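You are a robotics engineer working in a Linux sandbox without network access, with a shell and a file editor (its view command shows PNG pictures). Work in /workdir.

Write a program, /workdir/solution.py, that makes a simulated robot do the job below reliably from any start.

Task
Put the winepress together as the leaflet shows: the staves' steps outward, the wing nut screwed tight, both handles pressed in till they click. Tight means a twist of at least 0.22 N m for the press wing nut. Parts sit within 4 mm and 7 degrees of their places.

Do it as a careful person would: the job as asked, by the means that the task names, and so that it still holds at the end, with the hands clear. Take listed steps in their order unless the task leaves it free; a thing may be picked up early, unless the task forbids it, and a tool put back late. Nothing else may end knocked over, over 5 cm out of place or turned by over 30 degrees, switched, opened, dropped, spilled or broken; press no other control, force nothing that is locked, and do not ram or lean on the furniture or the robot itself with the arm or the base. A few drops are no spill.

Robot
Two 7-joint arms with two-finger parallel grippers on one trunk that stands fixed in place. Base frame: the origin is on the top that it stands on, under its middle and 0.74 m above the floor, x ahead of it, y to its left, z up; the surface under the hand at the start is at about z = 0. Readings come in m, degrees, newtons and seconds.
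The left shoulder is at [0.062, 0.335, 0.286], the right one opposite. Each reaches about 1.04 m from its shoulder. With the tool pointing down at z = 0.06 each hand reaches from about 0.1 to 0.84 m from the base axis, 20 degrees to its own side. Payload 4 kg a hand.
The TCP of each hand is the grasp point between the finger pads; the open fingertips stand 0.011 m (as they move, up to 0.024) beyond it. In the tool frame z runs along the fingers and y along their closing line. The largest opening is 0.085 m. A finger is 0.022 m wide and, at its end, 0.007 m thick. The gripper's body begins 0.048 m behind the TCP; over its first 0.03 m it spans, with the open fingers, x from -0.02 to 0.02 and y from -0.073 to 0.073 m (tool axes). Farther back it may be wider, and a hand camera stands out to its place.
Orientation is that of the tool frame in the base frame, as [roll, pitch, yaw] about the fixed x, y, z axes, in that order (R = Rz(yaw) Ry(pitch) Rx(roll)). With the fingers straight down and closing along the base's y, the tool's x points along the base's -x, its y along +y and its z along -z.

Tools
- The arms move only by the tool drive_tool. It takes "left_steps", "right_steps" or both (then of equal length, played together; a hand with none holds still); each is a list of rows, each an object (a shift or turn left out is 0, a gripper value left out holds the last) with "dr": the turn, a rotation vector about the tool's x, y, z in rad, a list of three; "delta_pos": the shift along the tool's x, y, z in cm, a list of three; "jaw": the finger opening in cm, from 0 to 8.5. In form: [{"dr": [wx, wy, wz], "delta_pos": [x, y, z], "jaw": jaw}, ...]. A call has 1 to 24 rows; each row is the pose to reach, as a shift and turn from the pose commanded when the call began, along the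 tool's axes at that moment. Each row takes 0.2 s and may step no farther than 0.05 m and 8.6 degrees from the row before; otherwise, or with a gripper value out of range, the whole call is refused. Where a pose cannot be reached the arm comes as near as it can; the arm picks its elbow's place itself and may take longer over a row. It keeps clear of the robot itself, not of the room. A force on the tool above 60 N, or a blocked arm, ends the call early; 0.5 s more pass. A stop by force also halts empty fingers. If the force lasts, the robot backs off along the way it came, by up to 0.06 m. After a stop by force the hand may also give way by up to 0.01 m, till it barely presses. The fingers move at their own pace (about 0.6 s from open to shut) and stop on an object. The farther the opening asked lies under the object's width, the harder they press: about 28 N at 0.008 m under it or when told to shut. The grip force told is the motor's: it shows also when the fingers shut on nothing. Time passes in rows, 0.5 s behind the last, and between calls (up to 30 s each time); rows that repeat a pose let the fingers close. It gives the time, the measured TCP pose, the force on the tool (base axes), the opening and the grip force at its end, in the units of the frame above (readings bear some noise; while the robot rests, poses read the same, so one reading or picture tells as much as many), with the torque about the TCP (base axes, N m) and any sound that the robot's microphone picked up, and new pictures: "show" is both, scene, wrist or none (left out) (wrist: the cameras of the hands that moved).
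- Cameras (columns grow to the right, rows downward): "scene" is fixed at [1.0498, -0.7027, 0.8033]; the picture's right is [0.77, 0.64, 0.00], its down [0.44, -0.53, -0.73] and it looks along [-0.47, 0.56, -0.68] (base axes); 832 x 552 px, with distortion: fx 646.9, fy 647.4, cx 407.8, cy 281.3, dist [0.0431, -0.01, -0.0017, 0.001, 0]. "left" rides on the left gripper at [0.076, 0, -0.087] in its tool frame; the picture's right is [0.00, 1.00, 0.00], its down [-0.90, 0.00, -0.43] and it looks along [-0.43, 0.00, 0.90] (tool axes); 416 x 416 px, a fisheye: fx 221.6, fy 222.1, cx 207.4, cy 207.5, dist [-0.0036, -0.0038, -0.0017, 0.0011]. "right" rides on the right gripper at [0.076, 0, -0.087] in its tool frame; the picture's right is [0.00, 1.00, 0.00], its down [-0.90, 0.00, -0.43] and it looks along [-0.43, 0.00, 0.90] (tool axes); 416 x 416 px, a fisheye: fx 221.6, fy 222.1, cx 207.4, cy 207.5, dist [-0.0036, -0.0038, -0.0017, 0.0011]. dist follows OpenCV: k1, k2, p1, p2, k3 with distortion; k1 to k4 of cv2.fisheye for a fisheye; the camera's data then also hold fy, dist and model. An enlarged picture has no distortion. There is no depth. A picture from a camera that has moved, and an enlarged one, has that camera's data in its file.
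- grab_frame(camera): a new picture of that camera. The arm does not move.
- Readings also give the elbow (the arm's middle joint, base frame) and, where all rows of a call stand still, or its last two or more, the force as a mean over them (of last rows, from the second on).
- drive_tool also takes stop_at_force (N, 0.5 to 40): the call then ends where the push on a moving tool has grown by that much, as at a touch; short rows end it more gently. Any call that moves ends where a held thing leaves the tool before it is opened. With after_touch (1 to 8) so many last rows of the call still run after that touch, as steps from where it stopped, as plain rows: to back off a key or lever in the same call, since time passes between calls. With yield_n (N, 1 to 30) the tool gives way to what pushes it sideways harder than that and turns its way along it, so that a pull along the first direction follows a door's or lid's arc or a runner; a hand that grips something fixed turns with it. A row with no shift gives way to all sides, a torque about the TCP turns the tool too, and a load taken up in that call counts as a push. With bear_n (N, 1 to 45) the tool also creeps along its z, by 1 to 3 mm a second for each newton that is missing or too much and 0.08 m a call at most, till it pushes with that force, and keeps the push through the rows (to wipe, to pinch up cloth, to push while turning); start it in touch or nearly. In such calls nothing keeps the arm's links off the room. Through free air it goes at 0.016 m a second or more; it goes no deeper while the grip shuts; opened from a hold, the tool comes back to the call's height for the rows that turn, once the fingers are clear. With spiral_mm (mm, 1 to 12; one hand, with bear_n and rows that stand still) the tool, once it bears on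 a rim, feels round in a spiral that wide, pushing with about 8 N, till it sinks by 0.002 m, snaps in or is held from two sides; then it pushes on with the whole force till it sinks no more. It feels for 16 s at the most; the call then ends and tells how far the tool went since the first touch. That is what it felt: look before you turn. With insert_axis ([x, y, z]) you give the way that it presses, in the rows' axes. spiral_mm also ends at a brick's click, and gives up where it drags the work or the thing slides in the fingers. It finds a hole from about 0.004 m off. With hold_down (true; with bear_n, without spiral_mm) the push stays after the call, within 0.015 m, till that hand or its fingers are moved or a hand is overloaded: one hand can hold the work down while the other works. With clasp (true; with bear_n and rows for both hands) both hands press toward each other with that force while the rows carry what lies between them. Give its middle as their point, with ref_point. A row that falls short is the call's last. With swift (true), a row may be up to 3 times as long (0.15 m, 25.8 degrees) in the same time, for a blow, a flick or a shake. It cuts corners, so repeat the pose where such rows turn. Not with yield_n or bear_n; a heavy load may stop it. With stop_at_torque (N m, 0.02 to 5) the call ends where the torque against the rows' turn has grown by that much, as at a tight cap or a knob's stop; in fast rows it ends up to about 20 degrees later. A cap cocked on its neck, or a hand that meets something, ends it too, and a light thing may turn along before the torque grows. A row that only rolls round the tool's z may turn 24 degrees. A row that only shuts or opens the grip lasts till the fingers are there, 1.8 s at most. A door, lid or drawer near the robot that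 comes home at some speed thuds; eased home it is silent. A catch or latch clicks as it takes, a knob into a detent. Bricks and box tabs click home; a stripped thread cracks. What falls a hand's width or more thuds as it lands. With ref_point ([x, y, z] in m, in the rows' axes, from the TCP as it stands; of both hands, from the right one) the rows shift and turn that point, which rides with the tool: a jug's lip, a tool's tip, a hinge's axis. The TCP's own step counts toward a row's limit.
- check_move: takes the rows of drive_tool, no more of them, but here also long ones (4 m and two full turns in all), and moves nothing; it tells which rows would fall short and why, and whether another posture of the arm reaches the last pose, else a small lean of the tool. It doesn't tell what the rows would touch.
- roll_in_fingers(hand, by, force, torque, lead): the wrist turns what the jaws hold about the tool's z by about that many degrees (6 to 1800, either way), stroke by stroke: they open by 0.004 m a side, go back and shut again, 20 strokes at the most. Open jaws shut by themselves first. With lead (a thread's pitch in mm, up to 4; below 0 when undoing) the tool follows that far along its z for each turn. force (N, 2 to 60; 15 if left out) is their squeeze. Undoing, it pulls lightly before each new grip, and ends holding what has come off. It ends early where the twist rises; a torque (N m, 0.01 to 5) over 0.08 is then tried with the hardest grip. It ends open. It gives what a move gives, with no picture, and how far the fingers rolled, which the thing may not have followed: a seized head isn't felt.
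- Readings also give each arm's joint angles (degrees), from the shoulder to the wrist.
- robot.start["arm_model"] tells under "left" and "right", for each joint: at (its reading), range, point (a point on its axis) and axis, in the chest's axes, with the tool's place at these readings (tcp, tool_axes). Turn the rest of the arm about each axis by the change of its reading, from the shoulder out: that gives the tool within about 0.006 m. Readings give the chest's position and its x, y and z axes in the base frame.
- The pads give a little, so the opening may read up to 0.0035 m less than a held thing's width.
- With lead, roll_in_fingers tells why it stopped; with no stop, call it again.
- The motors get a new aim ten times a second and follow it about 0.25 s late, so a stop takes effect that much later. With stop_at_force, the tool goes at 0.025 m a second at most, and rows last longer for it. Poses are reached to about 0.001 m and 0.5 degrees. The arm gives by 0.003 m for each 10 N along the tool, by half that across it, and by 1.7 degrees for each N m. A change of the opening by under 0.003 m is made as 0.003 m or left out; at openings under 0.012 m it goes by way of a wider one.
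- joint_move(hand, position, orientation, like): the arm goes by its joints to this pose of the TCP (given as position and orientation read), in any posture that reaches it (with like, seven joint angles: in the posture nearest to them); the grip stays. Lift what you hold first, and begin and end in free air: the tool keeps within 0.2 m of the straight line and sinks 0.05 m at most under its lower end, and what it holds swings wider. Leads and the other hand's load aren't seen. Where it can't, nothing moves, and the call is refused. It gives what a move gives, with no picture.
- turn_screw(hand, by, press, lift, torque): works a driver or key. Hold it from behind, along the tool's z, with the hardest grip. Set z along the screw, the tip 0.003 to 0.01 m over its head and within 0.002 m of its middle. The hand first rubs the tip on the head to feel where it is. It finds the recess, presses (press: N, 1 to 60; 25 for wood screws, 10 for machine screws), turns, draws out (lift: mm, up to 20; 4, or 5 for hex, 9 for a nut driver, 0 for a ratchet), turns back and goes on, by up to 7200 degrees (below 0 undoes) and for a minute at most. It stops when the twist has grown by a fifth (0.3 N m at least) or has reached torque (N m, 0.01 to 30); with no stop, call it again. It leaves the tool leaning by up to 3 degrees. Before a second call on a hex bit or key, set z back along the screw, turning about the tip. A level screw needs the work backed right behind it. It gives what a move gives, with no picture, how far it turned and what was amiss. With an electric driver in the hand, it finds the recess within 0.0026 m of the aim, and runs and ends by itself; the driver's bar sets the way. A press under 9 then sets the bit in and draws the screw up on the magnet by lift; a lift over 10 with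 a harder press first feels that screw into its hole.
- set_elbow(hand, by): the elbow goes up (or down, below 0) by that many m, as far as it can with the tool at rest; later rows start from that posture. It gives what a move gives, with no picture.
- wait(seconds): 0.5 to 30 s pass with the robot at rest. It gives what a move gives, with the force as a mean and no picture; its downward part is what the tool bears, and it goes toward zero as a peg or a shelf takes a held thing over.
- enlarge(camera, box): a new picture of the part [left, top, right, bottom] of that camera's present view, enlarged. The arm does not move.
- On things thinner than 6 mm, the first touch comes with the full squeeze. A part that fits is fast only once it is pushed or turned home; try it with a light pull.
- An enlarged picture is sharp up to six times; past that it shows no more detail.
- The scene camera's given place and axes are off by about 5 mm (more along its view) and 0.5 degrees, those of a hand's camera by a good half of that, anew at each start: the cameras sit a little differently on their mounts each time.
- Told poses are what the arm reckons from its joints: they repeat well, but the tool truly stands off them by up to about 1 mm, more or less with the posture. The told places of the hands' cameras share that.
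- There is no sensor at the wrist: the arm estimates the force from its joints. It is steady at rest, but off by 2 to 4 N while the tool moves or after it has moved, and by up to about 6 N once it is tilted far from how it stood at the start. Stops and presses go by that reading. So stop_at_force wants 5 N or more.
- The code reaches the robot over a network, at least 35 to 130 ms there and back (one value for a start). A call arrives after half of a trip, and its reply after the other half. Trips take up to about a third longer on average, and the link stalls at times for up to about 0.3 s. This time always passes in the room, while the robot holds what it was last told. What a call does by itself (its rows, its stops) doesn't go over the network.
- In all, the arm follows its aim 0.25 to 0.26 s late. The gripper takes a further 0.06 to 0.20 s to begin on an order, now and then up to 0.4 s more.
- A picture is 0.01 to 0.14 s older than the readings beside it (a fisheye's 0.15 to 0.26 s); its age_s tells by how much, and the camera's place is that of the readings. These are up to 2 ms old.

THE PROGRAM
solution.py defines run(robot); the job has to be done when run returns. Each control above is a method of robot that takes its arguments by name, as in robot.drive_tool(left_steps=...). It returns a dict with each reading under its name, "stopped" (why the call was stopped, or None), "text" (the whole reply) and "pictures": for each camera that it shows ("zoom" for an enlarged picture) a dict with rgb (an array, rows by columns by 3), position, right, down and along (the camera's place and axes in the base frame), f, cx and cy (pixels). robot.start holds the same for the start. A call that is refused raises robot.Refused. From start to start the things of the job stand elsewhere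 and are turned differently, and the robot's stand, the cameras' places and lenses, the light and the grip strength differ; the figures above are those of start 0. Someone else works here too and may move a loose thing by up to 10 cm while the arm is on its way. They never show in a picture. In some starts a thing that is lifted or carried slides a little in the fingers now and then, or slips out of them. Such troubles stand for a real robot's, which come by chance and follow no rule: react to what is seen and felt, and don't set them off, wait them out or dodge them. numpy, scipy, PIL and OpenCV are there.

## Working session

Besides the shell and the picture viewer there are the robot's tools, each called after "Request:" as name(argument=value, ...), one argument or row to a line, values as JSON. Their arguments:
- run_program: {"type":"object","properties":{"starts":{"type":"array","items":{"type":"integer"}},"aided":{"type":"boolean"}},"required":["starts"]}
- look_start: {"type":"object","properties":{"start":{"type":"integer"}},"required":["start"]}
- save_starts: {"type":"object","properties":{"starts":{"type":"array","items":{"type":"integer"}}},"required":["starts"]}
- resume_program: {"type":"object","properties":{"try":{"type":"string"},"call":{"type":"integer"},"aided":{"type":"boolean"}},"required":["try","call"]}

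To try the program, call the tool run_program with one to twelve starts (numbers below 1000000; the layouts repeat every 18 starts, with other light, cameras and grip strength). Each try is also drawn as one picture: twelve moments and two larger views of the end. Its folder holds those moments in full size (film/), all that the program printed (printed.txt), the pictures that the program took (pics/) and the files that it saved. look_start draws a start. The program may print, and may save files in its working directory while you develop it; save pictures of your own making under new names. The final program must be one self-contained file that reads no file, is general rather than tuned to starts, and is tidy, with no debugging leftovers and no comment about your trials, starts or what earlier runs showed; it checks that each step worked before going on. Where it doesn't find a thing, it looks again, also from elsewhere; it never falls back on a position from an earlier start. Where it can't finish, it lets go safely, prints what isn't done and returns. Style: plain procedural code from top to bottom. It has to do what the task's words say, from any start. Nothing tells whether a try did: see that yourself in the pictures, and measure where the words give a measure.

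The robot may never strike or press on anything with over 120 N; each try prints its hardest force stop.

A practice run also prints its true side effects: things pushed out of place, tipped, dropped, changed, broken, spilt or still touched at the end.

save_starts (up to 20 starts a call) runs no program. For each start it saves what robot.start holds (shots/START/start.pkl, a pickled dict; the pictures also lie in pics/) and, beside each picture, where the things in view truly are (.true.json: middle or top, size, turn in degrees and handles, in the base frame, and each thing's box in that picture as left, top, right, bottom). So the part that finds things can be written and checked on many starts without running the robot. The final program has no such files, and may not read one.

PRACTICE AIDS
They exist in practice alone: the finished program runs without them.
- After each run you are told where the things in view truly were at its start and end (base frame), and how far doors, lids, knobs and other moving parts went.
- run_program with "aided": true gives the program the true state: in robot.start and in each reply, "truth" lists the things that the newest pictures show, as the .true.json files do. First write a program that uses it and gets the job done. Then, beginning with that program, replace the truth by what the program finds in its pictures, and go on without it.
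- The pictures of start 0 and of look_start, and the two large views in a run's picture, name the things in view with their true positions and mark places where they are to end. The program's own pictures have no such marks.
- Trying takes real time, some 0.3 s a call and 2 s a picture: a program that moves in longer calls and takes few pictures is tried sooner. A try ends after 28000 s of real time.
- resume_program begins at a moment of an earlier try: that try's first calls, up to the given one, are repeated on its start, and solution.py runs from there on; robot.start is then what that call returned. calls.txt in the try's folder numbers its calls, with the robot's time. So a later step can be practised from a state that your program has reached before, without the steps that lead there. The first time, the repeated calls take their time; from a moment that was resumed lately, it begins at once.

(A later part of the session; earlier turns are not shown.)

```bash
cd /workdir; cat dev/d_fit.py dev/e_arm.py
```

```text
# ---------------------------------------------------------------- pictures and edge fitting

MOUNT = {}


def make_view(picture, camera, solids=()):
    """A picture with its camera's data; solids are the robot's parts that may be in the way."""
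    u, _, vt = np.linalg.svd(np.column_stack([picture['right'], picture['down'], picture['along']]))
    image = cv2.GaussianBlur(np.asarray(picture['rgb'], np.float32), (0, 0), 0.7)
    return dict(camera=camera, told=frame(picture['position'], u @ vt), nudge=np.zeros(6), image=image,
                f=np.array([picture['f'], picture.get('fy', picture['f'])]),
                c=np.array([picture['cx'], picture['cy']]), lens=picture.get('model'),
                dist=picture.get('dist'), solids=list(solids))


def small_move(twist):
    return frame(twist[:3], turn(twist[3:]))


def camera_pose(view):
    return view['told'] @ small_move(MOUNT[view['camera']]['offset'] + view['nudge'])


def pixels(view, points):
    """Pixel places of points given in the camera's frame."""
    x, y, z = points[..., 0], points[..., 1], np.maximum(points[..., 2], 1e-4)
    k = view['dist']
    if view['lens'] == 'fisheye':
        r = np.maximum(np.hypot(x, y), 1e-9)
        a = np.arctan2(r, points[..., 2])
        s = a * a
        gain = a * (1 + s * (k[0] + s * (k[1] + s * (k[2] + s * k[3])))) / r
        x, y = x * gain, y * gain
    else:
        x, y = x / z, y / z
        if view['lens']:
            s = np.minimum(x * x + y * y, 1.2)
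            gain = 1 + s * (k[0] + s * (k[1] + s * k[4]))
            x, y = (x * gain + 2 * k[2] * x * y + k[3] * (s + 2 * x * x),
                    y * gain + k[2] * (s + 2 * y * y) + 2 * k[3] * x * y)
    return np.stack([x, y], -1) * view['f'] + view['c']


def project(view, points):
    return pixels(view, carry(inverse(camera_pose(view)), points))


def in_picture(view, uv, margin=3):
    height, width = view['image'].shape[:2]
    inside = ((uv >= margin) & (uv <= np.array([width, height]) - 1 - margin)).all(-1)
    if view['lens'] == 'fisheye':
        inside &= np.linalg.norm(uv - view['c'], axis=-1) < 1.02 * view['f'][0]
    return inside


def sample(image, uv):
    return cv2.remap(image, uv.astype(np.float32), None, cv2.INTER_LINEAR, borderMode=cv2.BORDER_REPLICATE)


def seen_edges(view, body, others):
    """The body's edge samples that this view can show, in the body's own frame."""
    eye = camera_pose(view)[:3, 3]
    own_eye = carry(inverse(body['pose']), eye)
    edges = outline(body['model'], own_eye)
    sight = unit(edges[:, :3] - own_eye)
    points = carry(body['pose'], edges[:, :3])
    keep = in_picture(view, project(view, points)) & (np.abs((sight * edges[:, 3:]).sum(1)) < 0.95)
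    edges, points = edges[keep], points[keep]
    keep = ~hidden(edges[:, :3], own_eye, body['model']['solids'])
    keep &= ~hidden(points, eye, view['solids'], 0.0)
    for other in others:
        if other is not body:
            back = inverse(other['pose'])
            keep &= ~hidden(carry(back, points), carry(back, eye), other['model']['solids'])
    return edges[keep]


def match_edges(view, pose, edges, reach):
    """Looks across each edge sample, up to reach, for the picture's edge.

    Gives each sample's place, the direction it was searched in (camera axes), how far off the
    edge was found, and how clear it is (0 to 1).
    """
    relative = inverse(camera_pose(view)) @ pose
    points = carry(relative, edges[:, :3])
    uv = pixels(view, points)
    slopes = np.stack([pixels(view, points + 1e-5 * axis) - uv for axis in (X, Y, Z)], -1) / 1e-5
    tangent = unit(np.einsum('nij,nj->ni', slopes, edges[:, 3:] @ relative[:3, :3].T))
    normal = tangent[:, ::-1] * (1, -1)
    across = np.einsum('ni,nij->nj', normal, slopes)
    scale = np.linalg.norm(across, axis=1)
    span = np.maximum(reach * scale, 2.0)
    steps = int(np.clip(np.ceil(np.median(span)), 4, 24))
    pitch = span / steps
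    offsets = np.arange(-steps - 3, steps + 4)[None] * pitch[:, None]
    places = uv[:, None] + offsets[..., None] * normal[:, None]
    spread = np.clip(0.5 * MM * scale, 0.7, 2.0)[:, None, None] * tangent[:, None]
    strips = [sample(view['image'], places + k * spread) for k in (-2, -1, 0, 1, 2)]
    profile = np.mean(strips, 0)
    light = profile[:, 2:-2].mean(-1) + 40
    wide = (profile[:, 4:] - profile[:, :-4] + profile[:, 3:-1] - profile[:, 1:-3]) / 6
    strength = np.linalg.norm(wide, axis=-1) / np.minimum(pitch, 1)[:, None] / light
    lengthwise = np.linalg.norm(strips[3] - strips[1], axis=-1)[:, 2:-2] / light
    lengthwise /= 2 * np.linalg.norm(spread, axis=-1)
    before, here, after = strength[:, :-2], strength[:, 1:-1], strength[:, 2:]
    clear = np.maximum(here - 0.7 * lengthwise[:, 1:-1] - 0.004, 0) * ((here >= before) & (here > after))
    clear = clear / (clear + 0.02)
    merit = clear * (here / here.max(1, keepdims=True).clip(1e-9)) ** 0.3
    merit *= np.exp(-0.8 * (np.arange(-steps, steps + 1) / steps) ** 2)
    row, best = np.arange(len(uv)), merit.argmax(1)
    a, b, c = before[row, best], here[row, best], after[row, best]
    fraction = np.clip(0.5 * (a - c) / np.minimum(a - 2 * b + c, -1e-9), -0.5, 0.5)
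    miss = (best - steps + fraction) * pitch / scale
    return points, across / scale[:, None], miss, clear[row, best], scale


def make_body(model, pose, freedom=None):
    """A model at a pose; freedom is its spread (shift and turn, base axes), None if it is fixed."""
    return dict(model=model, pose=np.array(pose, float), freedom=freedom)


def fit(views, bodies, reaches, others=(), cameras=(), nudged=False):
    """Moves the free bodies, and the mounts of the named cameras, till edges and pictures agree.

    With nudged, each view may also move by as much as an arm misjudges its own pose. Each body
    gets its support: the share of its visible edges that the pictures show.
    """
    free = [b for b in bodies if b['freedom'] is not None]
    starts = [b['pose'].copy() for b in free]
    size = 6 * (len(free) + len(cameras) + len(views) * nudged)
    column = {id(b): 6 * k for k, b in enumerate(free)}
    column.update({c: 6 * (len(free) + k) for k, c in enumerate(cameras)})
    if nudged:
        column.update({id(v): 6 * (len(free) + len(cameras) + k) for k, v in enumerate(views)})
    everything = list(bodies) + [o for o in others if not any(o is b for b in bodies)]
    normal = np.eye(size)
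    for reach in reaches:
        pairs = [(v, b, seen_edges(v, b, everything)) for v in views for b in bodies]
        pairs = [pair for pair in pairs if len(pair[2]) >= 4]
        for _ in range(2):
            prior, offset = np.zeros((size, size)), np.zeros(size)
            for body, start in zip(free, starts):
                at = slice(column[id(body)], column[id(body)] + 6)
                spread = np.asarray(body['freedom'], float)
                prior[at, at] = np.diag(spread ** -2.0) if spread.ndim == 1 else np.linalg.inv(spread)
                offset[at] = np.r_[body['pose'][:3, 3] - start[:3, 3], turn_vector(body['pose'] @ inverse(start))]
            for camera in cameras:
                at = slice(column[camera], column[camera] + 6)
                prior[at, at] = np.diag(MOUNT[camera]['spread'] ** -2.0)
                offset[at] = MOUNT[camera]['offset']
            for view in views if nudged else ():
                at = slice(column[id(view)], column[id(view)] + 6)
                prior[at, at] = np.diag(np.repeat([0.3 * MM, 0.05 * DEG], 3) ** -2.0)
                offset[at] = view['nudge']
            rows, misses, weights, widths = [np.zeros((0, size))], [[]], [[]], [[]]
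            for view, body, edges in pairs:
                points, across, miss, clear, scale = match_edges(view, body['pose'], edges, reach)
                block = np.zeros((len(miss), size))
                if id(body) in column:
                    eye = camera_pose(view)
                    way = across @ eye[:3, :3].T
                    lever = carry(eye, points) - body['pose'][:3, 3]
                    block[:, column[id(body)]:][:, :6] = np.hstack([way, np.cross(lever, way)])
                for key in (view['camera'], id(view)):
                    if key in column:
                        block[:, column[key]:][:, :6] = -np.hstack([across, np.cross(points, across)])
                noise = np.hypot(np.hypot(0.2 * MM, 0.4 / scale), 0.1 * reach)
                rows.append(block)
                misses.append(miss)
                weights.append(clear / noise ** 2 * min(1, 60 / len(miss)))
                widths.append(np.hypot(noise, 0.25 * reach))
            rows, misses, weights, widths = map(np.concatenate, (rows, misses, weights, widths))
            step = np.zeros(size)
            for loose in (3, 2, 1, 1) if size else ():
                trust = weights / (1 + ((misses - rows @ step) / (widths * loose)) ** 2) ** 1.5
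                normal = prior + rows.T @ (rows * trust[:, None])
                step = np.linalg.solve(normal, rows.T @ (trust * misses) - prior @ offset)
            for body in free:
                move = step[column[id(body)]:][:6]
                body['pose'] = frame(body['pose'][:3, 3] + move[:3], turn(move[3:]) @ body['pose'][:3, :3])
            for camera in cameras:
                MOUNT[camera]['offset'] = MOUNT[camera]['offset'] + step[column[camera]:][:6]
            for view in views if nudged else ():
                view['nudge'] = view['nudge'] + step[column[id(view)]:][:6]
    spread = np.sqrt(np.abs(np.diag(np.linalg.inv(normal)))) if size else None
    for body in bodies:
        body['support'], body['shown'] = support(views, body, everything)
        if id(body) in column:
            body['doubt'] = spread[column[id(body)]:][:6]


def support(views, body, others=()):
    """The share of a body's visible edges that lie on edges of the pictures, and their number."""
    votes = []
    for view in views:
        edges = seen_edges(view, body, others)
        if len(edges) >= 4:
            _, _, miss, clear, scale = match_edges(view, body['pose'], edges, 1.2 * MM)
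            votes.extend(np.minimum(2 * clear, 1) * (np.abs(miss) < np.maximum(0.8 * MM, 1 / scale)))
    return (float(np.mean(votes)) if votes else 0.0), len(votes)


def reset_mounts():
    for camera, shift, angle in (('left', 3, 0.35), ('right', 3, 0.35), ('scene', 8, 0.6)):
        MOUNT[camera] = dict(offset=np.zeros(6), spread=np.repeat([shift * MM, angle * DEG], 3))


# ---------------------------------------------------------------- arms

HANDS = ('left', 'right')
OPEN = 0.085
DOWN = np.diag([1.0, -1.0, -1.0])
LINK = {}
READ = {}
ARM = {}
LENS = {}
WORLD = []


class Trouble(Exception):
    """A step did not work out."""


def other(hand):
    return HANDS[1 - HANDS.index(hand)]


def tool(hand):
    angles = READ[hand + '_orientation']
    return frame(READ[hand + '_position'], Rotation.from_euler('xyz', angles, degrees=True).as_matrix())


def opening(hand):
    return READ[hand + '_opening']


def force(hand):
    return np.array(READ[hand + '_force'], float)


def act(control, **arguments):
    """Calls one of the robot's controls and keeps the readings and the held parts' poses up to date."""
    reply = getattr(LINK['robot'], control)(**arguments)
    READ.update(reply)
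    for hand in HANDS:
        if ARM[hand]['held']:
            ARM[hand]['held']['pose'] = tool(hand) @ ARM[hand]['grip']
    return reply


def connect(robot):
    for store in (READ, WORLD):
        store.clear()
    LINK['robot'] = robot
    READ.update(robot.start)
    reset_mounts()
    for camera, picture in robot.start['pictures'].items():
        LENS[camera] = make_view(picture, camera)
    for hand in HANDS:
        shoulder = np.array(robot.start['arm_model'][hand]['point'][1]) + READ['chest position']
        ARM[hand] = dict(aim=tool(hand), held=None, grip=None, shoulder=shoulder,
                         eye=inverse(tool(hand)) @ LENS[hand]['told'])


def pointing(position, yaw, lean=(0, 0, 0)):
    """A tool pose: fingers down, the camera on the side given by yaw, then leaned by a turn vector."""
    return frame(position, turn(lean) @ turn(Z * yaw) @ DOWN)


def wrist_of(pose):
    return pose[:3, 3] - 0.3095 * pose[:3, 2]


def bearing(hand, pose):
    return heading(wrist_of(pose) - ARM[hand]['shoulder'])


def yaw_and_lean(hand, pose):
    """The inverse of pointing, with the yaw that lies within the last joint's range."""
    lean = swing(-Z, pose[:3, 2])
    ahead = bearing(hand, pose)
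    return ahead + wrap(heading(lean.T @ pose[:3, 0]) - ahead), turn_vector(lean)


def posture(hand, pose):
    """The joint angles (degrees) that reach a pose with the elbow up, and the arm's stretch."""
    span = wrist_of(pose) - ARM[hand]['shoulder']
    stretch, upper, fore = np.linalg.norm(span), 0.4208, 0.3143
    elbow = np.arccos(np.clip((stretch ** 2 - upper ** 2 - fore ** 2) / (2 * upper * fore), -1, 1))
    shoulder = angle_between(span, Z) - np.arctan2(fore * np.sin(elbow), upper + fore * np.cos(elbow))
    local = (turn(Z * heading(span)) @ turn(Y * (shoulder + elbow))).T @ pose[:3, :3]
    twist, bend = heading(local[:, 2]), angle_between(local[:, 2], Z)
    roll = wrap(heading((turn(Z * twist) @ turn(Y * bend)).T @ local[:, 0]) - np.pi)
    side = np.sign(ARM[hand]['shoulder'][1])
    return np.array([-side * heading(span), shoulder, 0, elbow, side * twist, bend, side * roll]) / DEG, stretch


def strain(hand, pose):
    """How awkward a pose is for the arm: 0 is easy, 1 or more is out of reach."""
    angles, stretch = posture(hand, pose)
    return max(0, (stretch - 0.66) / 0.058, (0.33 - stretch) / 0.06, (angles[5] - 100) / 14, (35 - angles[5]) / 20,
               (abs(angles[4]) - 50) / 50, (abs(angles[6]) - 110) / 50)


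def between(hand, start, goal, step=0.04, swivel=7.3 * DEG):
    """Poses along the straight way from start to goal, the goal included."""
    (yaw0, lean0), (yaw1, lean1) = yaw_and_lean(hand, start), yaw_and_lean(hand, goal)
    angle = abs(yaw1 - yaw0) + distance(lean0, lean1)
    count = int(max(1, np.ceil(distance(start[:3, 3], goal[:3, 3]) / step), np.ceil(angle / swivel)))
    return [pointing(start[:3, 3] + s * (goal[:3, 3] - start[:3, 3]), yaw0 + s * (yaw1 - yaw0),
                     lean0 + s * (lean1 - lean0)) for s in np.arange(1, count + 1) / count]


def rows_to(hand, poses):
    steps = [inverse(ARM[hand]['aim']) @ pose for pose in poses]
    return [dict(delta_pos=(100 * s[:3, 3]).tolist(), dr=turn_vector(s).tolist()) for s in steps]


def drive(hand, poses, jaw=None, **options):
    """Drives through the poses, in as many calls as it takes; gives the last reply."""
    arm = ARM[hand]
    while True:
        batch, poses = poses[:24], poses[24:]
        rows = rows_to(hand, batch)
        if jaw is not None:
            rows[0]['jaw'] = float(np.clip(100 * jaw, 0, 8.5))
        reply = act('drive_tool', **{hand + '_steps': rows}, **options)
        arm['aim'] = tool(hand) if reply['stopped'] or 'bear_n' in options else batch[-1]
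        if reply['stopped'] or not poses:
            return reply


def settle(hand):
    """In free air the tool stands where it was told to, so its reading mends the reckoned aim."""
    miss = inverse(ARM[hand]['aim']) @ tool(hand)
    far = np.linalg.norm(miss[:3, 3]) > 1.5 * MM or np.linalg.norm(turn_vector(miss)) > 0.8 * DEG
    share = 1.0 if far else 0.3
    ARM[hand]['aim'] = ARM[hand]['aim'] @ frame(share * miss[:3, 3], turn(share * turn_vector(miss)))


def go(hand, *goals, jaw=None, step=0.04):
    """Moves through free air along straight lines."""
    poses, start = [], ARM[hand]['aim']
    for goal in goals:
        poses += between(hand, start, goal, step)
        start = goal
    reply = drive(hand, poses + poses[-1:], jaw)
    settle(hand)
    if reply['stopped']:
        raise Trouble(f'the {hand} arm was stopped: {reply["stopped"]}')


def set_jaw(hand, jaw):
    drive(hand, [ARM[hand]['aim']], jaw)


def swing_to(hand, pose):
    """Goes to a pose high over the table by the joints, into the elbow-up posture."""
    angles = Rotation.from_matrix(pose[:3, :3]).as_euler('xyz', degrees=True)
    act('joint_move', hand=hand, position=pose[:3, 3].tolist(), orientation=angles.tolist(),
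        like=posture(hand, pose)[0].tolist())
    ARM[hand]['aim'] = tool(hand)


def home(hand):
    return pointing((0.46, np.sign(ARM[hand]['shoulder'][1]) * 0.32, 0.41), 0)


# ---------------------------------------------------------------- looking

def eye_of(camera, pose=None):
    """A camera's told pose, now or with its hand at the given pose."""
    if camera == 'scene':
        return LENS[camera]['told']
    return (tool(camera) if pose is None else pose) @ ARM[camera]['eye']


def aiming(hand, target, yaw, tilt, away):
    """The tool pose from which the hand's camera has the target in the middle of its picture."""
    pose = pointing((0, 0, 0), yaw, tilt * level(yaw + np.pi / 2))
    return shifted(pose, target - carry(eye_of(hand, pose), Z * away))


def robot_solids(camera):
    solids = []
    for hand in HANDS:
        boxes = hand_boxes(opening(hand))
        solids += placed(boxes[:11] if hand == camera else boxes, tool(hand))
    return solids


def look(camera, points=None, margin=10 * MM):
    """A new view: the camera's whole picture, or the part around the points, enlarged."""
    if points is None:
        picture = act('grab_frame', camera=camera)['pictures'][camera]
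        return make_view(picture, camera, robot_solids(camera))
    lens = dict(LENS[camera], told=eye_of(camera))
    around = np.vstack([np.atleast_2d(points) + s * margin * axis for axis in lens['told'][:3, :2].T for s in (1, -1)])
    uv, size = project(lens, around), np.array(lens['image'].shape[1::-1])
    low, high = np.clip(uv.min(0), 0, size), np.clip(uv.max(0), 0, size)
    half = np.minimum(max((high - low).max() / 2, 30), size / 2)
    middle = np.clip((low + high) / 2, half, size - half)
    picture = act('enlarge', camera=camera, box=[int(v) for v in np.r_[middle - half, middle + half]])['pictures']['zoom']
    return make_view(picture, camera, robot_solids(camera))


def extent(body):
    """Points that span a body, in the base frame."""
    return carry(body['pose'], body['model']['edges'][::3, :3])
```

```bash
cd /workdir; for f in x_dev lib build mont x1 x3 x4 x5; do echo "#### $f"; cat dev/$f.py; done
```

```text
#### x_dev


import pickle
np.set_printoptions(precision=2,suppress=True,linewidth=170)
SHOT=[0]
def draw(v,bodies,others=(),k=1.5):
    im=cv2.resize(np.clip(v['image'],0,255).astype('u1')[...,::-1],None,fx=k,fy=k,interpolation=cv2.INTER_CUBIC)
    for b in bodies:
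        e=seen_edges(v,b,list(bodies)+list(others))
        if len(e)<4: continue
        uv=project(v,carry(b['pose'],e[:,:3])); _,_,miss,clear,sc=match_edges(v,b['pose'],e,1.2*MM)
        for p,m,c,s in zip(uv,miss,clear,sc):
            cv2.circle(im,tuple(np.round((p+.5)*k-.5).astype(int)),1,(0,255,255) if c>.25 and abs(m)<max(.8*MM,1/s) else (255,0,255),-1)
    return im
def show(tag,views,bodies,others=()):
    for v in views:
        SHOT[0]+=1; cv2.imwrite(f'd{SHOT[0]:03d}_{tag}.jpg',draw(v,bodies,others))
def P(T): return f'{T[:3,3]*1000} {turn_vector(T)/DEG}'
def save(name): pickle.dump((MOUNT,ARM,WORLD,LENS),open('/workdir/dev/'+name+'.pkl','wb'))
def load(robot,name):
    m,a,w,l=pickle.load(open('/workdir/dev/'+name+'.pkl','rb')); LINK['robot']=robot; READ.update(robot.start)
    MOUNT.update(m); ARM.update(a); WORLD[:]=w; LENS.update(l)
def add(kind,pose,**kw):
    b=dict(make_body(MODEL[kind],pose,FLAT),kind=kind,**kw); WORLD.append(b); return b
def get(kind,k=0): return [b for b in WORLD if b['kind']==kind][k]
FLAT=np.array([5*MM,5*MM,1e-5,1e-4,1e-4,.2])
def held_freedom(hand,slack=1.0):
    T=tool(hand); b=ARM[hand]['held']; R=T[:3,:3]
    S=np.diag([1.5*MM*slack,0.7*MM,1.0*MM*slack,0.5*DEG,3*DEG*slack,0.7*DEG])
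    r=b['pose'][:3,3]-T[:3,3]; J=np.block([[R,np.cross(R.T,r).T],[np.zeros((3,3)),R]])@S
    return J@J.T
def rep(tag,h,r=None):
    d=tool(h)[:3,3]-ARM[h]['aim'][:3,3]
    print(tag,'t',READ['clock'],tool(h)[:3,3]*1000,'off',d*1000,'F',force(h),'T',READ[h+'_torque'],'o',opening(h),READ[h+'_grasp_force'],READ['stopped'],'|',' '.join(l for l in READ['text'].splitlines() if not l.startswith(('left_','right_','chest','clock','truth')))[:260])
def take(h,b,grip,jaw0,jaw1=0.0):
    T=b['pose']@inverse(grip); go(h,shifted(T,Z*.012),jaw=jaw0); go(h,T,step=.01); set_jaw(h,jaw1)
    ARM[h]['held']=b; ARM[h]['grip']=inverse(tool(h))@b['pose']; rep('took',h)
def inhand(h,cams,extra=(),slack=1,tag='in'):
    b=ARM[h]['held']; st=get('stand'); b['freedom']=held_freedom(h,slack); st['freedom']=np.array([2*MM,2*MM,.3*MM,1e-4,1e-4,.03])
    vs=[look(c,np.vstack([extent(b),*extra])) for c in cams]; p0=b['pose'].copy(); s0=st['pose'].copy()
    fit(vs,[b,st],[3*MM,2*MM,1.2*MM,1.2*MM],others=WORLD,nudged=True); ARM[h]['grip']=inverse(tool(h))@b['pose']
    print(tag,'part moved',P(inverse(p0)@b['pose']),round(b['support'],2),b['shown'],'stand',P(inverse(s0)@st['pose']),round(st['support'],2),st['shown'])
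    show(tag,vs,[b,st],WORLD); return vs
def seat(k): return get('stand')['pose']@upright((0,0,0),k*36*DEG)@frame((SOCKET_RADIUS,0,SOCKET_FLOOR))
import builtins
def print(*a,**k):
    with open('log.txt','a') as f: builtins.print(*a,**k,file=f)
def rep(tag,h,r=None):
    d=tool(h)[:3,3]-ARM[h]['aim'][:3,3]
    print(tag,'t',READ['clock'],tool(h)[:3,3]*1000,'F',force(h),'T',READ[h+'_torque'],'o',opening(h),READ[h+'_grasp_force'],'|',' '.join(l for l in READ['text'].splitlines() if not l.startswith(('left','right','chest','clock','truth')))[:300])

def refine(h,b,yaw=None,away=.26,free=None):
    mid=carry(b['pose'],b['model']['middle']); p=aiming(h,mid,bearing(h,pointing(mid,0)) if yaw is None else yaw,0,away)
    go(h,frame([*tool(h)[:2,3],.3],tool(h)[:3,:3]),frame([*p[:2,3],.3],p[:3,:3]),p)
    v=look(h,extent(b)); p0=b['pose'].copy(); b['freedom']=FLAT if free is None else free; fit([v],[b],[5*MM,3*MM,2*MM,1.2*MM],others=WORLD); print('seen',P(inverse(p0)@b['pose']),b['support']); show('see',[v],[b],WORLD)
#### lib
import sys,pickle,json,os; sys.path.insert(0,'/workdir/dev')
from mont import mont
exec(''.join(open('/workdir/dev/'+f+'.py').read() for f in ['a_geom','b_shapes','c_parts','d_fit','e_arm','f_find','g_plan','x_dev'] if os.path.exists('/workdir/dev/'+f+'.py')))
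import builtins; print=builtins.print
def survey_data(k):
    o,_,a,r=pickle.load(open(f'/workdir/runs/020_start{k}/survey.pkl','rb'))
    for v in o.values(): v['image']=v['image'].astype('f')
    ARM.update(a); READ.update(r); reset_mounts(); return o
def ray(v,u,w):
    T=camera_pose(v); d=np.r_[(np.array([u,w])-v['c'])/v['f'],1.]
    for _ in range(30): d[:2]+=(np.array([u,w])-pixels(v,d))/v['f']*(1 if v['lens']!='fisheye' else 1+d[:2]@d[:2]*.5)
    return T[:3,3],unit(T[:3,:3]@d)
def tri(*rays):
    A=sum(np.eye(3)-np.outer(d,d) for c,d in rays); b=sum((np.eye(3)-np.outer(d,d))@c for c,d in rays); p=np.linalg.solve(A,b); return p*1000,[round(np.linalg.norm(np.cross(p-c,d))*1000,1) for c,d in rays]
def onz(r,z): return (r[0]+r[1]*(z-r[0][2])/r[1][2])*1000
#### build
import sys
parts=sys.argv[1:]
src=''.join(open('/workdir/dev/'+p+'.py').read() for p in parts)
open('/workdir/solution.py','w').write(src)
compile(src,'solution.py','exec'); print(len(src.splitlines()),'lines')
#### mont
import sys,cv2,numpy as np
def mont(ims,cols,out,size=None,labels=None):
    if size: ims=[cv2.resize(i,None,fx=size/max(i.shape[:2]),fy=size/max(i.shape[:2]),interpolation=cv2.INTER_CUBIC if size>max(i.shape[:2]) else cv2.INTER_AREA) for i in ims]
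    H=max(i.shape[0] for i in ims);W=max(i.shape[1] for i in ims)
    rows=(len(ims)+cols-1)//cols
    o=np.zeros((rows*H,cols*W,3),np.uint8)
    for k,i in enumerate(ims):
        o[k//cols*H:k//cols*H+i.shape[0],k%cols*W:k%cols*W+i.shape[1]]=i
        if labels: cv2.putText(o,str(labels[k]),(k%cols*W+3,k//cols*H+14),0,0.5,(0,255,255),1)
    cv2.imwrite(out,o)
if __name__=='__main__':
    cols=int(sys.argv[1]); size=int(sys.argv[2])
    mont([cv2.imread(f) for f in sys.argv[3:]],cols,'/workdir/pics/m.png',size,[f.split('/')[-1][:-4] for f in sys.argv[3:]])
#### x1

def run(robot):
    connect(robot)
    for h in HANDS: swing_to(h,home(h))
    st=add('stand',upright((.5325,-.0801,0),-119.5*DEG))
    mid=st['pose'][:3,3]+Z*.07; views=[look('scene',extent(st))]
    for h in ('left','right'):
        for yaw,tilt in ((-80,0),(0,-15),(0,15),(80,0)):
            p=aiming(h,mid,bearing(h,pointing(mid,0))+yaw*DEG,tilt*DEG,0.3)
            go(h,p); views.append(look(h,extent(st)))
        go(h,home(h))
    fit(views,[st],[5*MM,3*MM,2*MM,1.2*MM,1.2*MM],cameras=('left','right','scene'),nudged=True)
    print(P(st['pose']),st['support'],[(h,MOUNT[h]['offset'][:3]*1000,MOUNT[h]['offset'][3:]/DEG) for h in MOUNT])
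    for x in (.615,.685):
        for y in (-.243,-.299,-.355,-.411,-.467): add('stave',upright((x,y,.008)))
    save('s1')
#### x3

def run(robot):
    load(robot,'s1'); h='right'; st=get('stand'); ARM[h]['aim']=tool(h)
    for n in range(4): get('stave',n)['pose']=seat(n)
    offs={4:(2.5,0),5:(0,2.5),6:(-2.5,0),7:(0,0),8:(0,0),9:(0,0)}
    for n in range(4,10):
        k=n; off=offs[n]; b=get('stave',n)
        grips=[inverse(pointing((-3.1*MM,0,105*MM),s*90*DEG)) for s in (1,-1)]
        grip=min(grips,key=lambda g:abs(posture(h,seat(k)@inverse(g))[0][6]))
        T=b['pose']@inverse(grip); go(h,shifted(T,Z*.17),shifted(T,Z*.05),jaw=.03)
        v=look(h,extent(b)); p0=b['pose'].copy(); fit([v],[b],[4*MM,2*MM,1.2*MM],others=WORLD)
        take(h,b,grip,.03)
        G=seat(k)@inverse(ARM[h]['grip']); go(h,shifted(T,Z*.2),shifted(G,Z*.17),shifted(G,Z*.024)); print(READ['right_joint angles'],posture(h,tool(h))[0])
        inhand(h,[h,'scene'],[carry(seat(k),[(0,0,0),(-.03,.03,.016),(-.03,-.03,.016)])])
        G=seat(k)@frame((off[0]*MM,off[1]*MM,0))@inverse(ARM[h]['grip'])
        go(h,shifted(G,Z*.021)); print('  rel',P(inverse(seat(k))@b['pose']))
        drive(h,[shifted(G,Z*-3*MM)],stop_at_force=8); rep(f'z',h); print('  rel',P(inverse(seat(k))@b['pose']))
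        if (inverse(seat(k))@b['pose'])[2,3]>.005:
            drive(h,[ARM[h]['aim']]*2,bear_n=10,spiral_mm=4); rep('spiral',h);print('  rel',P(inverse(seat(k))@b['pose']))
        ARM[h]['held']=None; set_jaw(h,.018); go(h,shifted(tool(h),Z*.14)); b['pose']=seat(k)
    go(h,home(h))
    save('s2')
#### x4

def refine(h,b,yaw=None,away=.26,free=None):
    mid=carry(b['pose'],b['model']['middle']); p=aiming(h,mid,bearing(h,pointing(mid,0)) if yaw is None else yaw,0,away)
    go(h,frame([*tool(h)[:2,3],.3],tool(h)[:3,:3]),frame([*p[:2,3],.3],p[:3,:3]),p)
    v=look(h,extent(b)); p0=b['pose'].copy(); b['freedom']=FLAT if free is None else free; fit([v],[b],[5*MM,3*MM,2*MM,1.2*MM],others=WORLD); print('seen',P(inverse(p0)@b['pose']),b['support']); show('see',[v],[b],WORLD)
def run(robot):
    load(robot,'s2'); h='left'; st=get('stand')
    for kind,pose,z in (('wide',upright((.651,.173,.008),87*DEG),76),('narrow',upright((.4868,.291,.008),87*DEG),114)):
        b=add(kind,pose); refine(h,b)
        r=79 if kind=='wide' else 76.5
        goal=st['pose']@frame(Z*z*MM)
        opts=[(inverse(upright((0,0,0),a)@pointing((r*MM,0,26.5*MM),0)),goal@upright((0,0,0),c)) for a in (0,np.pi) for c in (0,np.pi)]
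        grip,goal=min(opts,key=lambda o:strain(h,b['pose']@inverse(o[0]))+strain(h,o[1]@inverse(o[0])))
        T=b['pose']@inverse(grip); go(h,shifted(T,Z*.1),jaw=.035); take(h,b,grip,.035)
        go(h,shifted(T,Z*.03)); rep('lifted',h)
        b['freedom']=held_freedom(h,2); vs=[look(c,extent(b)) for c in (h,'scene')]; p0=b['pose'].copy(); fit(vs,[b],[8*MM,5*MM,3*MM,1.2*MM],others=WORLD); show('lift',vs,[b],WORLD); print('droop',P(inverse(p0)@b['pose']),b['support']); ARM[h]['grip']=inverse(tool(h))@b['pose']
        G=goal@inverse(ARM[h]['grip']); top=(190-z)*MM
        go(h,shifted(T,Z*.2),shifted(G,Z*top),shifted(G,Z*(142-z)*MM)); rep('hover',h); print(READ['left_joint angles'])
        inhand(h,[h,'scene'],[extent(st)]); G=st['pose']@upright(Z*z*MM,round(wrap(yaw_of(goal)-yaw_of(st['pose']))/np.pi)*np.pi)@inverse(ARM[h]['grip']); goal=G@ARM[h]['grip']
        go(h,shifted(G,Z*(140-z)*MM))
        drive(h,between(h,ARM[h]['aim'],shifted(G,Z*-2*MM),.02),stop_at_force=6); rep('down',h); print('  rel',P(inverse(goal)@b['pose']))
        inhand(h,[h,'scene'],[extent(st)]); print('  rel',P(inverse(goal)@b['pose']))
        ARM[h]['held']=None; set_jaw(h,.03); rep('open',h); go(h,shifted(tool(h),Z*.13))
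        vs=[look(c,extent(b)) for c in (h,'scene')]; b['freedom']=np.array([3*MM]*3+[.05]*3); fit(vs,[b],[3*MM,1.2*MM],others=WORLD); show('end',vs,[b],WORLD); print('end',P(inverse(goal)@b['pose']),b['support'])
    go(h,home(h))
    save('s3')
#### x5

def run(robot):
    load(robot,'s3'); h='right'; st=get('stand')
    for kind,pose,z,tip,w,off in (('plate',upright((.459,-.47,.008)),54,36,30,0),('block',upright((.487,-.382,.008),106*DEG),99,12,44,1.5),('block',upright((.515,-.257,.008),90*DEG),124,8,44,2.5),('collar',upright((.417,-.289,.008)),149,1.5,38,0)):
        b=add(kind,pose); refine(h,b)
        goal=st['pose']@frame(Z*z*MM)
        opts=[(inverse(pointing((0,0,tip*MM+fingertip(w*MM)),a*90*DEG)),goal@upright((0,0,0),c*90*DEG)) for a in range(4) for c in range(4)]
        grip,goal=min(opts,key=lambda o:abs(posture(h,b['pose']@inverse(o[0]))[0][6])+abs(posture(h,o[1]@inverse(o[0]))[0][6]))
        T=b['pose']@inverse(grip); go(h,shifted(T,Z*.1),jaw=w*MM+.016); take(h,b,grip,w*MM+.016)
        G=goal@inverse(ARM[h]['grip']); yaw=yaw_of(inverse(st['pose'])@goal)
        go(h,shifted(T,Z*.22),shifted(G,Z*(230-z)*MM),shifted(G,Z*(182-z)*MM)); rep('hover',h)
        inhand(h,[h,'scene'],[extent(st)]); goal=st['pose']@upright(Z*z*MM,yaw); G=shifted(goal,X*off*MM)@inverse(ARM[h]['grip'])
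        go(h,shifted(G,Z*(180-z)*MM)); print('  rel',P(inverse(goal)@b['pose']))
        low=max(-2*MM,SPINDLE_TOP+3*MM-47*MM-G[2,3])
        drive(h,between(h,ARM[h]['aim'],shifted(G,Z*low),.02),stop_at_force=6); rep('down',h); print('  rel',P(inverse(goal)@b['pose']))
        if b['pose'][2,3]>.17:
            drive(h,[ARM[h]['aim']]*2,bear_n=8,spiral_mm=4); rep('spiral',h);print('  rel',P(inverse(goal)@b['pose']))
            drive(h,between(h,ARM[h]['aim'],frame([*ARM[h]['aim'][:2,3],G[2,3]+low],G[:3,:3]),.02),stop_at_force=6); rep('down',h); print('  rel',P(inverse(goal)@b['pose']))
        ARM[h]['held']=None; set_jaw(h,w*MM+.008); rep('open',h); go(h,shifted(tool(h),Z*.11)); b['pose']=goal
        vs=[look(c,extent(b)) for c in (h,'scene')]; b['freedom']=np.array([3*MM]*3+[.05]*3); fit(vs,[b],[3*MM,1.2*MM],others=WORLD); show('end',vs,[b],WORLD); print('end',P(inverse(goal)@b['pose']),b['support'],b['shown'])
    go(h,home(h))
    save('s4')
```

```bash
cd /workdir; for f in x7 x8 x9 x10 x11; do echo "#### $f"; cat dev/$f.py; done; ls runs; ls runs/020_start0 runs/020_start0/pics; df -h . | tail -1
```

```text
#### x7

def run(robot):
    load(robot,'s4'); h='left'; st=get('stand'); ARM[h]['aim']=tool(h)
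    G=tool(h); b=add('nut',upright((*G[:2,3],.1698),yaw_of(G))); ARM[h]['held']=b; ARM[h]['grip']=inverse(G)@b['pose']
    G=pointing(G[:3,3],yaw_of(G)); z=G[2,3]
    for n in range(14):
        A=frame([*G[:2,3],z],G[:3,:3]); rows=[A@frame(Z*k*1.5*MM/18,turn(Z*k*10*DEG)) for k in range(1,19)]
        rows[-1]=A@frame(Z*1.5*MM,turn(Z*179.9*DEG))
        r=drive(h,rows,stop_at_torque=.35); rep(f'stroke{n}',h); turned=wrap(yaw_of(A)-yaw_of(tool(h))-np.pi/2)/DEG+90
        ARM[h]['held']=None; set_jaw(h,.044); rep('  open',h)
        v=[look(h,extent(b)),look('scene',extent(st))]; b['freedom']=np.array([1*MM,1*MM,2*MM,.01,.01,.05]); fit(v,[b,st],[2*MM,1.2*MM],others=WORLD,nudged=True); print('  turned',round(turned),P(inverse(st['pose'])@b['pose']),round(b['support'],2),round(yaw_of(st['pose'])/DEG,1))
        if r['stopped'] or b['pose'][2,3]<.157: break
        z=b['pose'][2,3]+.0265; A=frame([*G[:2,3],z],G[:3,:3])
        go(h,shifted(rows[-1],Z*.02),shifted(A,Z*.02),A); set_jaw(h,0); ARM[h]['held']=b; b['pose']=tool(h)@ARM[h]['grip']
        if opening(h)<.03: break
    show('end',v,[b,st],WORLD)
    save('s5')
#### x8

def run(robot):
    load(robot,'s5'); h='left'; st=get('stand'); b=get('nut'); ARM[h]['aim']=tool(h)
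    ax=b['pose'][:2,3]; ahead=bearing(h,tool(h)); go(h,shifted(tool(h),Z*.03))
    for th,stp in ((.2,10),(.25,10),(.3,10),(.35,10),(.2,3),(.25,3),(.3,3)):
        out=[]
        for k in range(4):
            A=pointing((*ax,.225),ahead+90*DEG-k*20*DEG*(stp<5)); go(h,A); r=drive(h,[A@frame((0,0,0),turn(Z*k*stp*DEG)) for k in range(1,18)],stop_at_torque=th)
            out.append((round(wrap(yaw_of(A)-yaw_of(tool(h))-1.5)/DEG+86),bool(r['stopped']),READ[h+'_torque'][2]))
        print('air',th,stp,out)
    for n in range(14):
        y=ahead+90*DEG+wrap(yaw_of(b['pose'])-ahead-90*DEG,np.pi)
        if y>ahead+150*DEG: y-=np.pi
        A=pointing((*ax,b['pose'][2,3]+.0265),y); go(h,frame([*ax,A[2,3]+.02],tool(h)[:3,:3]),shifted(A,Z*.02),A); set_jaw(h,0); rep('grip',h)
        ARM[h]['held']=b; ARM[h]['grip']=inverse(tool(h))@b['pose']
        if opening(h)<.03: break
        total=min(np.pi-.01,y-ahead+91*DEG)
        rows=[A@frame(Z*k/18*total/np.pi*MM,turn(Z*k/18*total)) for k in range(1,19)]
        r=drive(h,rows,stop_at_torque=.6); rep(f'stroke{n}',h); turned=wrap(yaw_of(A)-yaw_of(tool(h))-np.pi/2)/DEG+90
        ARM[h]['held']=None; set_jaw(h,.044)
        v=[look(h,extent(b)),look('scene',extent(st))]; b['freedom']=np.array([1*MM,1*MM,2*MM,.01,.01,.05]); fit(v,[b,st],[2*MM,1.2*MM],others=WORLD,nudged=True); print('  turned',round(turned),P(inverse(st['pose'])@b['pose']),round(b['support'],2),round(yaw_of(st['pose'])/DEG,1),round(st['support'],2),READ[h+'_torque'])
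        if b['pose'][2,3]<.1605 and r['stopped'] or st['support']<.6: break
    show('end',v,[b,st],WORLD)
    save('s6')
#### x9

def run(robot):
    load(robot,'s6'); h='left'; st=get('stand'); b=get('nut'); ARM[h]['aim']=tool(h)
    def see():
        v=[look(h,extent(b)),look('scene',extent(st))]; best=None
        for d in (0,-12,12,24,-24):
            c=dict(b,pose=b['pose']@upright((0,0,0),d*DEG),freedom=np.array([1*MM,1*MM,1*MM,.01,.01,.2])); fit(v,[c],[4*MM,2*MM,1.2*MM],others=[w for w in WORLD if w is not b])
            if best is None or c['support']>best['support']: best=c
            if c['support']>.85: break
        b['pose']=best['pose']; fit(v,[st],[5*MM,2*MM,1.2*MM],others=WORLD)
        print('   nut',round(yaw_of(b['pose'])/DEG,1),round(b['pose'][2,3]*1000,2),round(best['support'],2),'stand',round(yaw_of(st['pose'])/DEG,1),st['pose'][:2,3]*1000,round(st['support'],2),'tool',round(yaw_of(tool(h))/DEG,1))
    see(); ax=b['pose'][:2,3]; ahead=bearing(h,tool(h)); y=ahead+20*DEG+wrap(yaw_of(b['pose'])-ahead-20*DEG,np.pi)
    A=pointing((*ax,b['pose'][2,3]+.0265),y); go(h,shifted(tool(h),Z*.02),shifted(A,Z*.02),A); set_jaw(h,0); see()
    for k in range(1,17):
        out=[]
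        for j in (2,1,0):
            r=drive(h,[A@frame((0,0,0),turn(Z*(3*k-j)*DEG))]*3); out.append(r[h+'_torque'][2])
            extra=[l for l in r['text'].splitlines() if not l.startswith(('left','right','chest','clock','truth'))]
            if extra: out.append(extra)
        print(3*k,out,force(h),opening(h))
        if k%2==0: see()
    set_jaw(h,.046); rep('open',h); see()
#### x10

def lying(tip,yaw):
    z=level(yaw)*np.cos(5*DEG)+Z*np.sin(5*DEG); y=unit(np.cross(z,Z)); return frame(tip,np.column_stack([np.cross(y,z),y,z]))
def hgrip(phi,at,beyond,flip):
    R=turn(Y*phi)@turn(Z*flip)@DOWN
    return inverse(frame(Z*at+R[:,2]*(beyond-fingertip(.022)),R))
def see(h,b):
    v=look(h,extent(b)); p0=b['pose'].copy(); b['freedom']=np.array([4*MM,4*MM,.3*MM,.02,.02,.2]); fit([v],[b],[5*MM,3*MM,2*MM,1.2*MM],others=WORLD); print('seen',P(inverse(p0)@b['pose']),b['support']); show('see',[v],[b],WORLD)
    b['pose']=lying(b['pose'][:3,3],heading(b['pose'][:3,2]))
def run(robot):
    load(robot,'s6'); h='left'; st=get('stand'); nut=get('nut'); ARM[h]['aim']=tool(h)
    d=upright((.5331,-.080,0),-138*DEG)@inverse(st['pose'])
    for w in WORLD: w['pose']=d@w['pose']
    nut['pose']=upright((.5331,-.08,.1583),-7.1*DEG)
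    go(h,shifted(tool(h),Z*.08))
    for tip,yaw,side,alpha in (((.426,.1593,.0158),18,1,50),((.542,.1853,.0158),180,-1,35)):
        b=add('handle',lying(tip,yaw*DEG))
        grip=min([hgrip(85*DEG,36*MM,9*MM,f) for f in (0,np.pi)],key=lambda g:abs(posture(h,b['pose']@inverse(g))[0][6]))
        T=b['pose']@inverse(grip); go(h,shifted(T,Z*.25),shifted(T,Z*.07),jaw=.036); see(h,b); take(h,b,grip,.036)
        G=lying((.6,.22,.0158),90*DEG)@inverse(ARM[h]['grip']); go(h,shifted(tool(h),Z*.04),shifted(G,Z*.04),shifted(G,Z*.003))
        drive(h,[G],stop_at_force=5); ARM[h]['held']=None; set_jaw(h,.04); go(h,shifted(G,Z*.07)); see(h,b); see(h,b)
        grip=min([hgrip((85-alpha)*DEG,34*MM,(9.5-11*np.sin(alpha*DEG))/np.cos(alpha*DEG)*MM,f) for f in (0,np.pi)],key=lambda g:-(b['pose']@inverse(g))[2,0])
        T=b['pose']@inverse(grip); go(h,shifted(T,Z*.07)); print(READ['left_joint angles'],posture(h,tool(h))); see(h,b); take(h,b,grip,.04)
        hole=carry(nut['pose'],(side*.046,0,.0158))
        goal=min([upright(hole,a*30*DEG) for a in range(12)],key=lambda g:strain(h,g@inverse(grip))+abs(posture(h,g@inverse(grip))[0][6])/1000)
        G=goal@inverse(ARM[h]['grip']); go(h,shifted(T,Z*.24),shifted(G,Z*.05),shifted(G,Z*.006)); print(READ['left_joint angles'],posture(h,tool(h)))
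        b['freedom']=held_freedom(h,2); nut['freedom']=np.array([2*MM,2*MM,.5*MM,1e-3,1e-3,.03]); p0=b['pose'].copy()
        vs=[look(c,np.vstack([extent(b),extent(nut)])) for c in (h,'scene')]; fit(vs,[b,nut],[4*MM,2*MM,1.2*MM,1.2*MM],others=WORLD,nudged=True); show('in',vs,[b,nut],WORLD); print('in',P(inverse(p0)@b['pose']),b['support'],nut['support'])
        ARM[h]['grip']=inverse(tool(h))@b['pose']; hole=carry(nut['pose'],(side*.046,0,.0158)); goal=frame(hole,goal[:3,:3]); G=goal@inverse(ARM[h]['grip'])
        go(h,shifted(G,Z*.003)); drive(h,[shifted(G,Z*-.012)],stop_at_force=7); rep('set',h); print(P(inverse(goal)@b['pose']))
        ARM[h]['held']=None; set_jaw(h,.036); go(h,tool(h)@frame(Z*-.04)); 
        def status(tag):
            b['freedom']=np.array([1*MM,1*MM,4*MM,.05,.05,.05]); vs=[look(c,np.vstack([extent(b),extent(nut)])) for c in (h,'scene')]; fit(vs,[b,nut],[4*MM,2*MM,1.2*MM,1.2*MM],others=WORLD,nudged=True); show(tag,vs,[b,nut],WORLD); print(tag,P(inverse(nut['pose'])@b['pose']),b['support'],nut['support'],P(nut['pose']))
        status('stood')
        top=carry(b['pose'],Z*53.5*MM); A=pointing(top+Z*(fingertip(0)+4*MM),bearing(h,pointing(top,0)))
        go(h,shifted(tool(h),Z*.05),shifted(A,Z*.02),A,jaw=0); set_jaw(h,0)
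        for k in range(2,26):
            r=drive(h,[shifted(A,Z*-k*MM)]*3); rep(f'press{k}',h)
            if force(h)[2]>42 or r['stopped']: break
        go(h,shifted(A,Z*.03),jaw=.05); status('end')
        go(h,shifted(A,Z*.06))
    save('s7')
#### x11

def run(robot):
    connect(robot); t0=time.time()
    for h in HANDS:
        print(h,READ[h+'_position'],READ[h+'_joint angles']); p=tool(h); drive(h,[shifted(p,Z*k/3*(.42-p[2,3])) for k in (1,2,3)])
    for h in HANDS: swing_to(h,home(h)); print(READ[h+'_joint angles'],READ['clock'])
    out={}
    for h,s in (('left',1),('right',-1)):
        out[h]=look(h,[(x,s*y,0) for x in (.25,.8) for y in (.04,.6)],0)
        out[h+'all']=look(h)
        out[h+'mid']=look(h,[(x,s*y,0) for x in (.25,.72) for y in (-.2,.2)],0)
    out['scene']=look('scene')
    for n,y in (('sl',.25),('sr',-.3)): out[n]=look('scene',[(.54,y,.03)],.3)
    for v in out.values(): v['image']=np.round(v['image']).astype('u1')
    pickle.dump((out,LENS['left']['f'],ARM,{k:v for k,v in READ.items() if k!='pictures'}),open('survey.pkl','wb')); print('real',time.time()-t0)
002_start0
003_start0
004_start0
005_start0
006_start0
007_start0
008_start0
009_start0
010_start0
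011_start0
012_start0
013_start0
014_start0
015_start0
016_start0
017_start0
018_start0
019_start0
020_start0
020_start13
020_start16
020_start17
020_start2
020_start3
020_start7
020_start9
runs/020_start0:
calls.txt
film
film.png
log.txt
pics
printed.txt
solution.py
survey.pkl

runs/020_start0/pics:
000_left.json
000_left.png
000_right.json
000_right.png
000_scene.json
000_scene.png
007_zoom.json
007_zoom.png
008_left.json
008_left.png
009_zoom.json
009_zoom.png
010_zoom.json
010_zoom.png
011_right.json
011_right.png
012_zoom.json
012_zoom.png
013_scene.json
013_scene.png
014_zoom.json
014_zoom.png
015_zoom.json
015_zoom.png
/dev/vda        252G  2.0G   80G   3% /
```

View /workdir/start0/pics/000_scene.png

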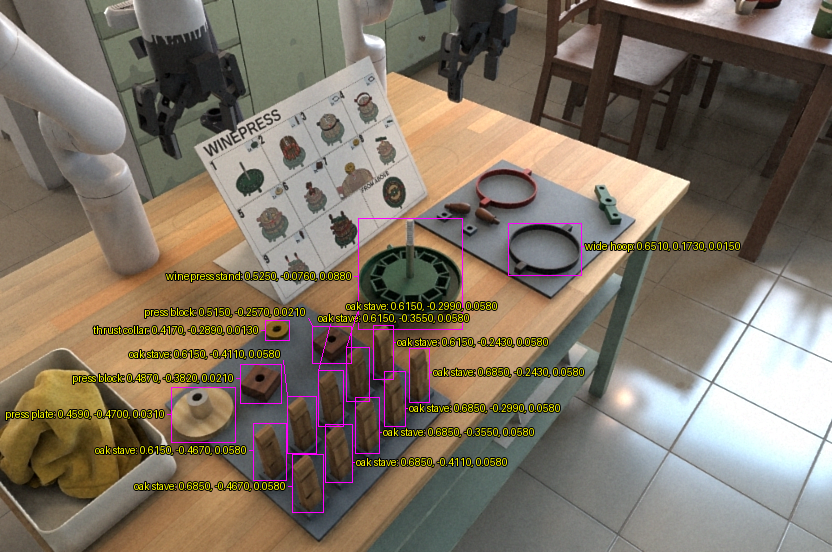

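```bash
cd /workdir; python3 dev/mont.py 3 660 $(for k in 1 2 3 4 5 6 7 8 9; do echo shots/$k/pics/000_scene.png; done); cp pics/m.png pics/m1.png; python3 dev/mont.py 3 660 $(for k in 10 11 12 13 14 15 16 17; do echo shots/$k/pics/000_scene.png; done); ls shots/1 shots/1/pics
```

```text
shots/1:
pics
start.pkl

shots/1/pics:
000_left.json
000_left.png
000_left.true.json
000_right.json
000_right.png
000_right.true.json
000_scene.json
000_scene.png
000_scene.true.json
```

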